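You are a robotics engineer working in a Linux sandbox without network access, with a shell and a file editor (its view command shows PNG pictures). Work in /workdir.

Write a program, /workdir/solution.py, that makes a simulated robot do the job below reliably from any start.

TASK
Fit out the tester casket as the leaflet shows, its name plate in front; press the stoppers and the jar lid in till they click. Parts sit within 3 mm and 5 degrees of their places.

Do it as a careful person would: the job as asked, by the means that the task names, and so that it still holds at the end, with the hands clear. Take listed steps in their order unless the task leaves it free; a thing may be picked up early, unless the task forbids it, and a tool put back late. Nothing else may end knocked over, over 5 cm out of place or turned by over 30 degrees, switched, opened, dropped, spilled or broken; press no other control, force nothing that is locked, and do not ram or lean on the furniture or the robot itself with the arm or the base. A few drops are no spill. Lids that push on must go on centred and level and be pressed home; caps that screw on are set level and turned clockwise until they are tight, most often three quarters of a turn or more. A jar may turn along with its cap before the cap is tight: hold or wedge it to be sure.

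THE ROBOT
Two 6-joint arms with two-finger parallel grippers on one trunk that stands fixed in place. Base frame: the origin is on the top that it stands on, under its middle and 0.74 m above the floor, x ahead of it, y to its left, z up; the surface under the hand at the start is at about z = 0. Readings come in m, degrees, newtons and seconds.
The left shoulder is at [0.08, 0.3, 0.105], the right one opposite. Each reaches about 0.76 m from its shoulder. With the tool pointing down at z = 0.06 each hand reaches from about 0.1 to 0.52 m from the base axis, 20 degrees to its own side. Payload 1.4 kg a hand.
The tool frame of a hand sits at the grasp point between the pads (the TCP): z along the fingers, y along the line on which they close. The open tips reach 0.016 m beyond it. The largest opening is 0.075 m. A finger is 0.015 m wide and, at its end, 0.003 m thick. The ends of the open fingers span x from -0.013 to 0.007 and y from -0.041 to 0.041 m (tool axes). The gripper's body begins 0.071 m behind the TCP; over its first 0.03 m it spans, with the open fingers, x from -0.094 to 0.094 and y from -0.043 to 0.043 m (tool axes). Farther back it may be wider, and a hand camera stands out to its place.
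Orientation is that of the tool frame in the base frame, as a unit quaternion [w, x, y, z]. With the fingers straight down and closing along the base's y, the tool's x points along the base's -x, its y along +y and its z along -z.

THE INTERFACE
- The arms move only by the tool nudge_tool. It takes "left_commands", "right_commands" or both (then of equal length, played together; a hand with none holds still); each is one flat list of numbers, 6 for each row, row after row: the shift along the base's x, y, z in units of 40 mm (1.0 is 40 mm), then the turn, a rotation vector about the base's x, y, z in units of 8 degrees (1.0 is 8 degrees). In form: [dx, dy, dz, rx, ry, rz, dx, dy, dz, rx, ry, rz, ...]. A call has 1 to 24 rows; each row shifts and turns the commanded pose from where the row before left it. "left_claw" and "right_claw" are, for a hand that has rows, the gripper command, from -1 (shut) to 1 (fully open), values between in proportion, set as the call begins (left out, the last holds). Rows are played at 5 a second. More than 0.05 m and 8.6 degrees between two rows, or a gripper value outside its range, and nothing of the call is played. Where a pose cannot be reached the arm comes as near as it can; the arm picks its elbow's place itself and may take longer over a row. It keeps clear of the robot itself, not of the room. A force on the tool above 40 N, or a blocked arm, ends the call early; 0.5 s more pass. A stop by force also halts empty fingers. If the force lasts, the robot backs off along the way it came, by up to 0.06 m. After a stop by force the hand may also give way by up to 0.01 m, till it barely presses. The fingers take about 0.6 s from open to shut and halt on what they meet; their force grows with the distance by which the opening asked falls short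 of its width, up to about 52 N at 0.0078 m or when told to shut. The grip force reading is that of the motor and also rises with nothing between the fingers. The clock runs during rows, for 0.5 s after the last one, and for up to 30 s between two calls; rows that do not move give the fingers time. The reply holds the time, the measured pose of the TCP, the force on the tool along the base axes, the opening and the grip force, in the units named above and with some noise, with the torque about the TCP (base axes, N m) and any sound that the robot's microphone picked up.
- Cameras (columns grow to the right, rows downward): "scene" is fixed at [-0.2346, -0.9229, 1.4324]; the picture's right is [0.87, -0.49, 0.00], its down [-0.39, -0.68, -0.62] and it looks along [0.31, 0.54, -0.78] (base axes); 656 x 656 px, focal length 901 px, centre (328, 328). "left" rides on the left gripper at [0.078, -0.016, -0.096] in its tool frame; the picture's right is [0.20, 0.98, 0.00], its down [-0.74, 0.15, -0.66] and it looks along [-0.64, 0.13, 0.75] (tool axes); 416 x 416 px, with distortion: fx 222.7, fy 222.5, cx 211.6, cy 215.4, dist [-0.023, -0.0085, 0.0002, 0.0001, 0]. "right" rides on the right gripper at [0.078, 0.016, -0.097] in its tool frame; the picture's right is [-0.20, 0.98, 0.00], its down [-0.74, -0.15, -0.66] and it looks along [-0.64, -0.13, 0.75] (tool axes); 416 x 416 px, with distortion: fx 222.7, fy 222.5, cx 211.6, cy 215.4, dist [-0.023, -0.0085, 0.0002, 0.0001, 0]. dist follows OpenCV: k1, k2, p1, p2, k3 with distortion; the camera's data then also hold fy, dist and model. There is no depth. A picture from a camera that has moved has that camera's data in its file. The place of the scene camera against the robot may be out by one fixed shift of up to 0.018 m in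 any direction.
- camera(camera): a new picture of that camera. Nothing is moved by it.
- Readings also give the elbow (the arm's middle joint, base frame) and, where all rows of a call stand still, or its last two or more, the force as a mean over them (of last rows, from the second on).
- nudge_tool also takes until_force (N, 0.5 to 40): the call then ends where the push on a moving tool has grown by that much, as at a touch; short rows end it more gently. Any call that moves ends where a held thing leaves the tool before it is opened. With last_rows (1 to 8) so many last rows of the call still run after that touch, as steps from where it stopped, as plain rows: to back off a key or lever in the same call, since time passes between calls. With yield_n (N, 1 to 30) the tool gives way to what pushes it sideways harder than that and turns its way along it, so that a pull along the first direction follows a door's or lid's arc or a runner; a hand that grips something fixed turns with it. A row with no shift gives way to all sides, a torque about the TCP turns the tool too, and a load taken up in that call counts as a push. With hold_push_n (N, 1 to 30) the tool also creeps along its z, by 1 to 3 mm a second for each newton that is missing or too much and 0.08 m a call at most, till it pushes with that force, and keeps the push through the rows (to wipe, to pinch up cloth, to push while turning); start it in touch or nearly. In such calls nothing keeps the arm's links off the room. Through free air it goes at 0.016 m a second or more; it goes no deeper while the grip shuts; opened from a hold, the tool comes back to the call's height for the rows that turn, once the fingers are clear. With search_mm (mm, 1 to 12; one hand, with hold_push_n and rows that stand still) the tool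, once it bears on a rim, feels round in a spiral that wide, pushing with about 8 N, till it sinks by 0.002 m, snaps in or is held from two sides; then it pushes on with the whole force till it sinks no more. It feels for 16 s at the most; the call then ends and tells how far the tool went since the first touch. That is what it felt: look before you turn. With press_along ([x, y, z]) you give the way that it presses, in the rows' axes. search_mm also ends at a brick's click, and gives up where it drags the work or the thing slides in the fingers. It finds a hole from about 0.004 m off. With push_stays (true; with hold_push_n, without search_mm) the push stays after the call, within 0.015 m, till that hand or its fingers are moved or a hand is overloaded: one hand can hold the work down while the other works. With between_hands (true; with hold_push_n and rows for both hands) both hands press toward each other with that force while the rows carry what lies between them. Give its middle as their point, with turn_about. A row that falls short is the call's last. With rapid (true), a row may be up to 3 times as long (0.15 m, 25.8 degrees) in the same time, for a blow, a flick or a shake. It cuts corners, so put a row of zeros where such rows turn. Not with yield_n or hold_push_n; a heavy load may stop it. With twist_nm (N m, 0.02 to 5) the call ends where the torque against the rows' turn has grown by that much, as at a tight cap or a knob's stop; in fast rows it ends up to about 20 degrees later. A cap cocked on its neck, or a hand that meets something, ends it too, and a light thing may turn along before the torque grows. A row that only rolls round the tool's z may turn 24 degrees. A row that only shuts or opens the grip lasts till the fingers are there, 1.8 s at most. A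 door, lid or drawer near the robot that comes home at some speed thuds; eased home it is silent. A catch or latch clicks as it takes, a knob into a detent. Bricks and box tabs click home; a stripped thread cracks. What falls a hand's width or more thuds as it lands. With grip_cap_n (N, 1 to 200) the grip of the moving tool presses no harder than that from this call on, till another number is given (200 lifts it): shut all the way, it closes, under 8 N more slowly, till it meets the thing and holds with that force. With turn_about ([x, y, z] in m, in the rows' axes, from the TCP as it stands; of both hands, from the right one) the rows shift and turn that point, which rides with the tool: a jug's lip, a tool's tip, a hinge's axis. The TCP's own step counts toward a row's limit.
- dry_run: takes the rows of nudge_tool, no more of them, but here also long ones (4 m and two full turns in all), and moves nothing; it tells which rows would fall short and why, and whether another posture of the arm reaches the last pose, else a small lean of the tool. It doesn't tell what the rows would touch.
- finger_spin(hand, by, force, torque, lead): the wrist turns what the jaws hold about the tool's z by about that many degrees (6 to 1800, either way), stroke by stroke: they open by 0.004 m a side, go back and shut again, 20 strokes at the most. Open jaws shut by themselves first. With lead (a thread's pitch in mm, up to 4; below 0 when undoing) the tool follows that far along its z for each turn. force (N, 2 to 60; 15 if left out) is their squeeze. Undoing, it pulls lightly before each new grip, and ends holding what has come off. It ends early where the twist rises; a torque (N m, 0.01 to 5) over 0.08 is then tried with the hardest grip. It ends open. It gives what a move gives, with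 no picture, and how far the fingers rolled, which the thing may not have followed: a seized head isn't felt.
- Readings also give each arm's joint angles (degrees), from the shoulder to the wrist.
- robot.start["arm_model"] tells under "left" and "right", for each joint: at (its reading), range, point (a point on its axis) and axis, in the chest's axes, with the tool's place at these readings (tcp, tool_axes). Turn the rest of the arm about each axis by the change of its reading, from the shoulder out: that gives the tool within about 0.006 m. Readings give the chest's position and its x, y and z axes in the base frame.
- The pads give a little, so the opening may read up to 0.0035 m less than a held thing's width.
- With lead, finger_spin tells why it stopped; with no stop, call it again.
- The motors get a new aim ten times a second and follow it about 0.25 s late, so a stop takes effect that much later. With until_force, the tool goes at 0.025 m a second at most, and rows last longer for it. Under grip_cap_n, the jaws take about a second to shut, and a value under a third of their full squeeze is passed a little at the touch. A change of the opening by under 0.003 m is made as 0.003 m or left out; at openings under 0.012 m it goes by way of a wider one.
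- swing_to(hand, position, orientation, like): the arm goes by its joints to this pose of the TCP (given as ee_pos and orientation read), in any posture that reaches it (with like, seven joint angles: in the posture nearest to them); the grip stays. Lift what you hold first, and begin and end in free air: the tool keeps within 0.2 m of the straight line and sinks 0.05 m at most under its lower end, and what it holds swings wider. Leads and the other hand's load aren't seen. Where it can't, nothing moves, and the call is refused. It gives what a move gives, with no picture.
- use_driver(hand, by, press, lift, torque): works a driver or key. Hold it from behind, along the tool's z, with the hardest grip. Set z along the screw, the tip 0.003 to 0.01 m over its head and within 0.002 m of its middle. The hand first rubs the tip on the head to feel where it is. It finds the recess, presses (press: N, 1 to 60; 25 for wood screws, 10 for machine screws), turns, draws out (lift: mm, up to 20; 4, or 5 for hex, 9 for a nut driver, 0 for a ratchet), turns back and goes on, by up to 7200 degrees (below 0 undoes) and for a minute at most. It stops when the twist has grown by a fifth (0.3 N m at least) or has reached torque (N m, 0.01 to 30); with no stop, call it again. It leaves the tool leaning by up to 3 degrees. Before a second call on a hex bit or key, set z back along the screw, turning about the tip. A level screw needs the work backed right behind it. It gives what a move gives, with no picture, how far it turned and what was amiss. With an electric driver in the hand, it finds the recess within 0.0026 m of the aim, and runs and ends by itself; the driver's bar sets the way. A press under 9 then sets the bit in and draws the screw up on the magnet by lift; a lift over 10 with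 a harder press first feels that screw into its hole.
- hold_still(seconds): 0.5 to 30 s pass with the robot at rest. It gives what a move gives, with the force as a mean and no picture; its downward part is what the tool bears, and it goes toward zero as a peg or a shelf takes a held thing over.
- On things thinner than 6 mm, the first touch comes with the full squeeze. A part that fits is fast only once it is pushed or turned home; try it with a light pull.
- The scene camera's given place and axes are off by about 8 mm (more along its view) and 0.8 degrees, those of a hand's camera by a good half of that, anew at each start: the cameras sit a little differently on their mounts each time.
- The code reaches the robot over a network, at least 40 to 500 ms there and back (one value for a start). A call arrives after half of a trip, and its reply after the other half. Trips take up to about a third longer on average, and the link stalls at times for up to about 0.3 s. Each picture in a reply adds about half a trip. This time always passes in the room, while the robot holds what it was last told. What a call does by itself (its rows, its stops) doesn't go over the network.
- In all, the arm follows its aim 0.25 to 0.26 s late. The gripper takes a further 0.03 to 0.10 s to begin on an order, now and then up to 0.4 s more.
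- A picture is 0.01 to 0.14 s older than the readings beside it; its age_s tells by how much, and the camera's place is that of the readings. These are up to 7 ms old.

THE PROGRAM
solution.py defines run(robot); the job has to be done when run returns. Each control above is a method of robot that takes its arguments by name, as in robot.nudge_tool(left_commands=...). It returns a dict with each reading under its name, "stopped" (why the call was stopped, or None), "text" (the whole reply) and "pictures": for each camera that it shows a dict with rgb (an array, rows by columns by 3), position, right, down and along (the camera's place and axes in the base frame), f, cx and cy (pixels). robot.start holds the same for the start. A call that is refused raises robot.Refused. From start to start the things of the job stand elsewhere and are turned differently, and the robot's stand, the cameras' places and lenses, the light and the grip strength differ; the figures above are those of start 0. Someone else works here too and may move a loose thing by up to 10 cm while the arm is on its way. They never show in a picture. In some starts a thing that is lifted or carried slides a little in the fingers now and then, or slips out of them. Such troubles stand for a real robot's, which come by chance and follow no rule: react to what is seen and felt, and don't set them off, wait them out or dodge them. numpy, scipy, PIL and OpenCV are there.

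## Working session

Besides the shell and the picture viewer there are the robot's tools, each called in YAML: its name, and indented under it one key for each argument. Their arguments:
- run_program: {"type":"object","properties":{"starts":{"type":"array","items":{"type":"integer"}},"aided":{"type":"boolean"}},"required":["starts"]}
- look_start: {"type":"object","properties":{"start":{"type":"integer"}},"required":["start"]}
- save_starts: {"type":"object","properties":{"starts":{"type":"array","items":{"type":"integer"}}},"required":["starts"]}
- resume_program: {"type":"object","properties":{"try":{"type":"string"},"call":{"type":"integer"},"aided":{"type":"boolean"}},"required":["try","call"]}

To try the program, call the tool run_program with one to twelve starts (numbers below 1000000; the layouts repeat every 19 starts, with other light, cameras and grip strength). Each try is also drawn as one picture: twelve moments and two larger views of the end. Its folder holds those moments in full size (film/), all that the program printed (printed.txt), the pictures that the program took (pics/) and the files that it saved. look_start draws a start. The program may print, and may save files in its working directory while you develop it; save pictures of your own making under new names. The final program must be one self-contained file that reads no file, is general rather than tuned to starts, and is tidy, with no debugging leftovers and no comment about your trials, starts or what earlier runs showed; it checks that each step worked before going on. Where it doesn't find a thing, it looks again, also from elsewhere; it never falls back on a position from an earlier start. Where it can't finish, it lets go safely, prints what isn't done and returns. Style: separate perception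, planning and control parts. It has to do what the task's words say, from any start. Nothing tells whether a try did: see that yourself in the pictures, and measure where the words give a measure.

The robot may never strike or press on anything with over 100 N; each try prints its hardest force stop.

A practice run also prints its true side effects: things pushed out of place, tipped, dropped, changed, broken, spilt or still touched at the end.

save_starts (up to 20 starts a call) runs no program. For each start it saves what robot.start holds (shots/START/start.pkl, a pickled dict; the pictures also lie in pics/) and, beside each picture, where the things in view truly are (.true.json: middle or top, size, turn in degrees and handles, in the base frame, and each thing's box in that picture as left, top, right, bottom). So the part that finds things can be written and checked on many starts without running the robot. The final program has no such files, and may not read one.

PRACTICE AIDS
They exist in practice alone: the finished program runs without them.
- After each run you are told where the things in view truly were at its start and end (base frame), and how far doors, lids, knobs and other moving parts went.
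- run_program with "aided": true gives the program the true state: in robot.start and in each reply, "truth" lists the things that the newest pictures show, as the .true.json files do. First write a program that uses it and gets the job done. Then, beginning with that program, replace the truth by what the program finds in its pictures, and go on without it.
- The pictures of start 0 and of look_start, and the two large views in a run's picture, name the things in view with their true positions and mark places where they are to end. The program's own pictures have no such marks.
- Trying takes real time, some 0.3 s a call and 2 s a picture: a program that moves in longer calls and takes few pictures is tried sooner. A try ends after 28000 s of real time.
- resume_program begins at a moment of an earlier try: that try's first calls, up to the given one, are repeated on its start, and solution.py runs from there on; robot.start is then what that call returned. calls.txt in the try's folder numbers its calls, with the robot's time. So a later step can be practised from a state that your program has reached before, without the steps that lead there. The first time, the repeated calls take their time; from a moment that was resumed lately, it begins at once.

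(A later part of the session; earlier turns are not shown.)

run_program:
  starts: [0,1,2,3,4,5]
  aided: true

```text
start 0: the program ran to its end; ended at 2424 s after 1324 calls; force stops 0; side effects: none; picture: runs/020_start0/film.png
truly, at the start (base frame, m): tester casket middle [0.413, -0.022, 0.021], turned -170.0 degrees; long divider middle [0.466, -0.212, 0.022], turned -91.0 degrees; short divider middle [0.419, -0.159, 0.022], turned -91.0 degrees; short divider middle [0.417, -0.263, 0.022], turned -91.0 degrees; short divider middle [0.37, -0.21, 0.022], turned -91.0 degrees; red decanter middle [0.261, 0.265, 0.032], turned 171.0 degrees; green decanter middle [0.188, 0.035, 0.032], turned -65.0 degrees; purple decanter middle [0.409, 0.286, 0.032], turned 20.0 degrees; yellow decanter middle [0.479, 0.391, 0.032], turned -11.0 degrees; white decanter middle [0.262, 0.032, 0.032], turned -180.0 degrees; oudh jar middle [0.28, 0.184, 0.028], turned -172.0 degrees; copper funnel middle [0.39, 0.392, 0.028], turned -13.0 degrees; decanter stopper middle [0.432, 0.093, 0.009], turned 104.0 degrees; decanter stopper middle [0.252, -0.384, 0.009], turned -109.0 degrees; decanter stopper middle [0.317, -0.206, 0.026], turned 70.0 degrees; decanter stopper middle [0.254, -0.067, 0.009], turned -157.0 degrees
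truly, at the end (base frame, m): tester casket middle [0.206, -0.006, 0.021], turned -90.0 degrees; long divider middle [0.205, -0.006, 0.025], turned 90.0 degrees; short divider middle [0.206, -0.006, 0.025], turned 180.0 degrees; short divider middle [0.206, -0.048, 0.025], turned 0.0 degrees; short divider middle [0.206, 0.036, 0.025], turned 180.0 degrees; red decanter middle [0.226, 0.058, 0.042], turned 90.0 degrees; green decanter middle [0.225, 0.016, 0.042], turned -180.0 degrees; blue decanter middle [0.225, -0.026, 0.042], turned 0.0 degrees; purple decanter middle [0.183, 0.058, 0.042], turned 0.0 degrees; yellow decanter middle [0.186, 0.016, 0.042], turned -90.0 degrees; white decanter middle [0.185, -0.026, 0.042], turned -90.0 degrees; oudh jar middle [0.226, -0.068, 0.038], turned -158.0 degrees; copper funnel middle [0.182, -0.069, 0.038], turned 43.0 degrees; decanter stopper middle [0.225, -0.026, 0.079], turned -63.0 degrees; decanter stopper middle [0.184, 0.058, 0.079], turned 105.0 degrees; decanter stopper middle [0.225, 0.016, 0.079], turned -15.0 degrees
Stopped: the part was not found. Not done: stopper of the red decanter, lid of the jar, the last look.
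535 LOST purple decanter [0.408 0.288 0.000]
610 LOST stopper [0.185 -0.025 0.069]
690 TROUBLE the stopper of the white decanter has moved
1113 TROUBLE the part was not found
1183 TROUBLE the part was not found
1251 TROUBLE the part was not found
calls 1324 t 2424 cpu 151

start 1: the program ran to its end; ended at 1960 s after 1038 calls; force stops 0; side effects: none; picture: runs/020_start1/film.png
truly, at the start (base frame, m): tester casket middle [0.213, -0.003, 0.021], turned -70.0 degrees; long divider middle [0.427, -0.303, 0.022], turned -91.0 degrees; short divider middle [0.379, -0.251, 0.022], turned -91.0 degrees; short divider middle [0.378, -0.355, 0.022], turned -91.0 degrees; short divider middle [0.331, -0.302, 0.022], turned -91.0 degrees; red decanter middle [0.375, 0.001, 0.032], turned -59.0 degrees; green decanter middle [0.029, 0.096, 0.032], turned -15.0 degrees; blue decanter middle [0.157, 0.275, 0.032], turned -113.0 degrees; purple decanter middle [0.339, 0.073, 0.032], turned -56.0 degrees; yellow decanter middle [0.475, 0.265, 0.032], turned 46.0 degrees; white decanter middle [0.237, 0.279, 0.032], turned -128.0 degrees; oudh jar middle [0.405, -0.067, 0.028], turned -14.0 degrees; copper funnel middle [0.528, 0.186, 0.028], turned 101.0 degrees; decanter stopper middle [0.341, -0.113, 0.009], turned -179.0 degrees; decanter stopper middle [0.342, -0.077, 0.009], turned -126.0 degrees; decanter stopper middle [0.167, -0.346, 0.009], turned -39.0 degrees
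truly, at the end (base frame, m): tester casket middle [0.209, -0.002, 0.021], turned -90.0 degrees; long divider middle [0.208, -0.002, 0.025], turned -90.0 degrees; short divider middle [0.208, -0.045, 0.025], turned 180.0 degrees; short divider middle [0.208, -0.002, 0.025], turned 180.0 degrees; short divider middle [0.208, 0.04, 0.025], turned 180.0 degrees; red decanter middle [0.23, 0.061, 0.042], turned -1.0 degrees; green decanter middle [0.228, 0.02, 0.042], turned -91.0 degrees; blue decanter middle [0.228, -0.022, 0.042], turned -90.0 degrees; purple decanter middle [0.188, 0.06, 0.042], turned 179.0 degrees; yellow decanter middle [0.187, 0.019, 0.042], turned 179.0 degrees; white decanter middle [0.187, -0.023, 0.042], turned 90.0 degrees; oudh jar middle [0.23, -0.065, 0.038], turned -131.0 degrees; copper funnel middle [0.187, -0.066, 0.038], turned 54.0 degrees; decanter stopper middle [0.188, 0.06, 0.079], turned 16.0 degrees; decanter stopper middle [0.187, 0.019, 0.079], turned 29.0 degrees; decanter stopper middle [0.228, 0.02, 0.079], turned 17.0 degrees
447 TROUBLE the left arm was stopped (stopped in row 7 (left hand): the held thing left the tool; the commanded pose is now the measured one)
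450 LOST yellow decanter [0.477 0.265 0.029]
calls 1038 t 1960 cpu 132

start 2: the program ran to its end; ended at 1747 s after 976 calls; force stops 0; side effects: none; picture: runs/020_start2/film.png
truly, at the start (base frame, m): tester casket middle [0.3, -0.229, 0.021], turned 2.0 degrees; long divider middle [0.477, -0.408, 0.022], turned -90.0 degrees; short divider middle [0.429, -0.356, 0.022], turned -90.0 degrees; short divider middle [0.43, -0.46, 0.022], turned -90.0 degrees; short divider middle [0.381, -0.409, 0.022], turned -90.0 degrees; red decanter middle [0.503, 0.226, 0.032], turned 59.0 degrees; green decanter middle [0.355, 0.252, 0.032], turned 107.0 degrees; blue decanter middle [0.161, 0.11, 0.032], turned -57.0 degrees; purple decanter middle [0.281, 0.084, 0.032], turned 170.0 degrees; yellow decanter middle [0.141, -0.11, 0.032], turned -26.0 degrees; white decanter middle [0.371, 0.036, 0.032], turned -66.0 degrees; oudh jar middle [0.295, 0.162, 0.028], turned 109.0 degrees; copper funnel middle [0.357, -0.066, 0.028], turned -66.0 degrees; decanter stopper middle [0.227, -0.498, 0.009], turned 70.0 degrees; decanter stopper middle [0.45, -0.208, 0.009], turned -119.0 degrees; decanter stopper middle [0.319, -0.452, 0.009], turned -124.0 degrees
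truly, at the end (base frame, m): tester casket middle [0.21, 0.008, 0.021], turned -90.0 degrees; long divider middle [0.21, 0.008, 0.025], turned -89.0 degrees; short divider middle [0.21, 0.008, 0.025], turned 0.0 degrees; short divider middle [0.21, 0.05, 0.025], turned 1.0 degrees; short divider middle [0.21, -0.034, 0.025], turned 1.0 degrees; red decanter middle [0.229, 0.072, 0.042], turned 0.0 degrees; green decanter middle [0.23, 0.027, 0.042], turned 1.0 degrees; blue decanter middle [0.23, -0.012, 0.042], turned -90.0 degrees; purple decanter middle [0.189, 0.069, 0.042], turned 179.0 degrees; yellow decanter middle [0.188, 0.028, 0.042], turned 91.0 degrees; white decanter middle [0.187, -0.015, 0.042], turned -90.0 degrees; oudh jar middle [0.23, -0.053, 0.038], turned 125.0 degrees; copper funnel middle [0.188, -0.057, 0.038], turned -49.0 degrees; decanter stopper middle [0.188, -0.015, 0.079], turned -14.0 degrees; decanter stopper middle [0.23, -0.012, 0.079], turned -14.0 degrees; decanter stopper middle [0.319, -0.452, 0.009], turned -124.0 degrees
Stopped: no way to carry the stopper. Not done: stopper of the red decanter, lid of the jar, the last look.
127 LOST casket [0.300 -0.229 -0.000]
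969 TROUBLE no way to carry the stopper
971 TROUBLE no way to carry the stopper
973 TROUBLE no way to carry the stopper
974 TROUBLE no way to carry the stopper
calls 976 t 1747 cpu 161

start 3: the program ran to its end; ended at 1957 s after 1036 calls; force stops 0; side effects: none; picture: runs/020_start3/film.png
truly, at the start (base frame, m): tester casket middle [0.382, -0.054, 0.021], turned -35.0 degrees; long divider middle [0.481, -0.316, 0.022], turned -92.0 degrees; short divider middle [0.434, -0.262, 0.022], turned -92.0 degrees; short divider middle [0.431, -0.366, 0.022], turned -92.0 degrees; short divider middle [0.385, -0.313, 0.022], turned -92.0 degrees; red decanter middle [0.546, 0.355, 0.032], turned 32.0 degrees; blue decanter middle [0.201, -0.014, 0.032], turned -136.0 degrees; purple decanter middle [0.288, 0.202, 0.032], turned -165.0 degrees; yellow decanter middle [0.323, 0.118, 0.032], turned 103.0 degrees; white decanter middle [0.143, 0.11, 0.032], turned -49.0 degrees; oudh jar middle [0.442, 0.227, 0.028], turned -165.0 degrees; copper funnel middle [0.226, 0.179, 0.028], turned -137.0 degrees; decanter stopper middle [0.545, -0.292, 0.009], turned 104.0 degrees; decanter stopper middle [0.218, -0.306, 0.009], turned -102.0 degrees; decanter stopper middle [0.298, -0.515, 0.009], turned 64.0 degrees; decanter stopper middle [0.417, -0.476, 0.009], turned -152.0 degrees
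truly, at the end (base frame, m): tester casket middle [0.207, -0.009, 0.021], turned -89.0 degrees; long divider middle [0.206, -0.008, 0.025], turned 91.0 degrees; short divider middle [0.206, 0.034, 0.025], turned -179.0 degrees; short divider middle [0.207, -0.009, 0.025], turned -180.0 degrees; short divider middle [0.207, -0.051, 0.025], turned 0.0 degrees; red decanter middle [0.227, 0.055, 0.042], turned -89.0 degrees; green decanter middle [0.226, 0.014, 0.042], turned -180.0 degrees; blue decanter middle [0.226, -0.031, 0.042], turned -179.0 degrees; purple decanter middle [0.184, 0.055, 0.042], turned 92.0 degrees; yellow decanter middle [0.186, 0.014, 0.042], turned 1.0 degrees; white decanter middle [0.187, -0.029, 0.042], turned -179.0 degrees; oudh jar middle [0.229, -0.07, 0.038], turned -78.0 degrees; copper funnel middle [0.187, -0.071, 0.038], turned 104.0 degrees; decanter stopper middle [0.184, 0.055, 0.079], turned 107.0 degrees; decanter stopper middle [0.186, 0.014, 0.079], turned 31.0 degrees; decanter stopper middle [0.226, 0.014, 0.079], turned 91.0 degrees
calls 1036 t 1957 cpu 111

start 4: the program ran to its end; ended at 1445 s after 747 calls; force stops 0; side effects: none; picture: runs/020_start4/film.png
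truly, at the start (base frame, m): tester casket middle [0.41, -0.071, 0.021], turned 17.0 degrees; long divider middle [0.473, -0.31, 0.022], turned -90.0 degrees; short divider middle [0.425, -0.258, 0.022], turned -90.0 degrees; short divider middle [0.425, -0.362, 0.022], turned -90.0 degrees; short divider middle [0.377, -0.31, 0.022], turned -90.0 degrees; red decanter middle [0.339, 0.115, 0.032], turned -127.0 degrees; green decanter middle [0.333, 0.047, 0.032], turned 129.0 degrees; blue decanter middle [0.447, 0.121, 0.032], turned -122.0 degrees; purple decanter middle [0.442, 0.284, 0.032], turned 51.0 degrees; yellow decanter middle [0.54, 0.214, 0.032], turned -43.0 degrees; white decanter middle [0.187, 0.041, 0.032], turned 169.0 degrees; oudh jar middle [0.116, 0.037, 0.028], turned -32.0 degrees; decanter stopper middle [0.395, -0.177, 0.009], turned -13.0 degrees; decanter stopper middle [0.21, -0.3, 0.009], turned 156.0 degrees; decanter stopper middle [0.342, -0.314, 0.009], turned -105.0 degrees; decanter stopper middle [0.276, -0.153, 0.009], turned 64.0 degrees
truly, at the end (base frame, m): tester casket middle [0.213, 0.001, 0.021], turned -90.0 degrees; long divider middle [0.213, 0.001, 0.025], turned -90.0 degrees; short divider middle [0.213, 0.043, 0.025], turned 0.0 degrees; short divider middle [0.213, 0.001, 0.025], turned -1.0 degrees; short divider middle [0.213, -0.041, 0.025], turned 180.0 degrees; red decanter middle [0.233, 0.064, 0.042], turned 89.0 degrees; green decanter middle [0.235, 0.023, 0.042], turned -179.0 degrees; blue decanter middle [0.234, -0.02, 0.042], turned 179.0 degrees; purple decanter middle [0.442, 0.284, 0.032], turned 51.0 degrees; yellow decanter middle [0.54, 0.214, 0.032], turned -43.0 degrees; white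 decanter middle [0.173, 0.078, 0.073], turned 147.0 degrees; oudh jar middle [0.233, -0.063, 0.038], turned 158.0 degrees; copper funnel middle [0.216, -0.045, 0.05], turned -122.0 degrees; decanter stopper middle [0.395, -0.177, 0.009], turned -13.0 degrees; decanter stopper middle [0.21, -0.3, 0.009], turned 156.0 degrees; decanter stopper middle [0.342, -0.314, 0.009], turned -105.0 degrees
Stopped: the part was not found. Not done: white decanter, yellow decanter, purple decanter, stopper of the white decanter, stopper of the yellow decanter, stopper of the purple decanter, stopper of the blue decanter, stopper of the green decanter, stopper of the red decanter, lid of the jar, the last look.
442 TROUBLE the left arm was stopped (stopped in row 11 (left hand): the held thing left the tool; the commanded pose is now the measured one)
442 TROUBLE the left arm was stopped (stopped in row 11 (left hand): the held thing left the tool; the commanded pose is now the measured one)
445 LOST white decanter [0.176 0.069 0.080]
597 TROUBLE the part was not found
671 TROUBLE the part was not found
744 TROUBLE the part was not found
calls 747 t 1445 cpu 72

start 5: the program ran to its end; ended at 1871 s after 1334 calls; force stops 0; side effects: none; picture: runs/020_start5/film.png
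truly, at the start (base frame, m): tester casket middle [0.406, 0.095, 0.021], turned 2.0 degrees; long divider middle [0.504, -0.123, 0.022], turned -92.0 degrees; short divider middle [0.458, -0.07, 0.022], turned -92.0 degrees; short divider middle [0.454, -0.174, 0.022], turned -92.0 degrees; short divider middle [0.408, -0.12, 0.022], turned -92.0 degrees; red decanter middle [0.596, 0.489, 0.032], turned 110.0 degrees; green decanter middle [0.2, 0.159, 0.032], turned -116.0 degrees; blue decanter middle [0.375, 0.454, 0.032], turned 127.0 degrees; purple decanter middle [0.165, 0.397, 0.032], turned -24.0 degrees; yellow decanter middle [0.333, 0.219, 0.032], turned 34.0 degrees; white decanter middle [0.293, 0.487, 0.032], turned -112.0 degrees; oudh jar middle [0.301, 0.318, 0.028], turned 74.0 degrees; copper funnel middle [0.413, 0.297, 0.028], turned 83.0 degrees; decanter stopper middle [0.378, -0.266, 0.009], turned 85.0 degrees; decanter stopper middle [0.494, 0.183, 0.009], turned -113.0 degrees; decanter stopper middle [0.287, -0.291, 0.009], turned -2.0 degrees
truly, at the end (base frame, m): tester casket middle [0.208, -0.005, 0.021], turned -90.0 degrees; long divider middle [0.208, -0.005, 0.025], turned -90.0 degrees; short divider middle [0.208, 0.037, 0.025], turned 179.0 degrees; short divider middle [0.208, -0.005, 0.025], turned -1.0 degrees; short divider middle [0.414, -0.12, 0.022], turned -92.0 degrees; red decanter middle [0.596, 0.489, 0.032], turned 110.0 degrees; green decanter middle [0.2, 0.159, 0.032], turned -116.0 degrees; blue decanter middle [0.375, 0.454, 0.032], turned 127.0 degrees; purple decanter middle [0.165, 0.397, 0.032], turned -24.0 degrees; white decanter middle [0.293, 0.487, 0.032], turned -112.0 degrees; oudh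 jar middle [0.301, 0.318, 0.028], turned 74.0 degrees; decanter stopper middle [0.378, -0.266, 0.009], turned 85.0 degrees; decanter stopper middle [0.494, 0.183, 0.009], turned -113.0 degrees; decanter stopper middle [0.287, -0.291, 0.009], turned -2.0 degrees; decanter stopper middle [0.198, -0.162, 0.009], turned 130.0 degrees; decanter stopper middle [0.091, 0.118, 0.009], turned -150.0 degrees
Stopped: the short divider was not picked up. Not done: short divider, funnel, jar, blue decanter, green decanter, red decanter, white decanter, yellow decanter, purple decanter, stopper of the white decanter, stopper of the yellow decanter, stopper of the purple decanter, stopper of the blue decanter, stopper of the green decanter, stopper of the red decanter, lid of the jar, the last look.
289 LOST short divider [0.404 -0.118 0.007]
318 LOST short divider [0.402 -0.121 0.007]
346 LOST short divider [0.459 -0.175 0.007]
374 LOST short divider [0.459 -0.067 0.007]
402 LOST short divider [0.459 -0.176 0.007]
429 LOST short divider [0.459 -0.176 0.007]
calls 1334 t 1871 cpu 119
```

```bash
cd /workdir; wc -l src/*; ls runs | tail -20; cat build.py
```

```text
   195 src/a_base.py
   171 src/b_shapes.py
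   176 src/c_vision.py
   124 src/d_calib.py
    68 src/e_bench.py
   247 src/f_find.py
   132 src/g_plan.py
   205 src/h_grasp.py
   151 src/m_arm.py
   273 src/n_rig.py
   221 src/p_hand.py
   210 src/q_job.py
  2173 total
010_start7
011_start8
012_start8
013_start8
014_start8
015_start2
016_start15
016_start2
016_start28
016_start31
016_start4
017_start8
018_start8
019_start8
020_start0
020_start1
020_start2
020_start3
020_start4
020_start5
import glob,sys
txt='\n\n'.join(open(f).read().rstrip()+'\n' for f in sorted(glob.glob('/workdir/src/*.py')))
open('/workdir/core.py','w').write(txt)
if 'final' in sys.argv:
    import re
    out=''.join(l for l in txt.splitlines(True) if not l.rstrip().endswith('# DEV'))
    out=re.sub(r'\n{4,}','\n\n\n',out)
else:
    # development build: the same code plus logging and recording
    out=txt+'\n\nimport sys;sys.path.insert(0,"/workdir/dev")\nimport devrun\nrun=devrun.wrap(globals(),%r)\n'%(sys.argv[1:],)
open('/workdir/solution.py','w').write(out)
```

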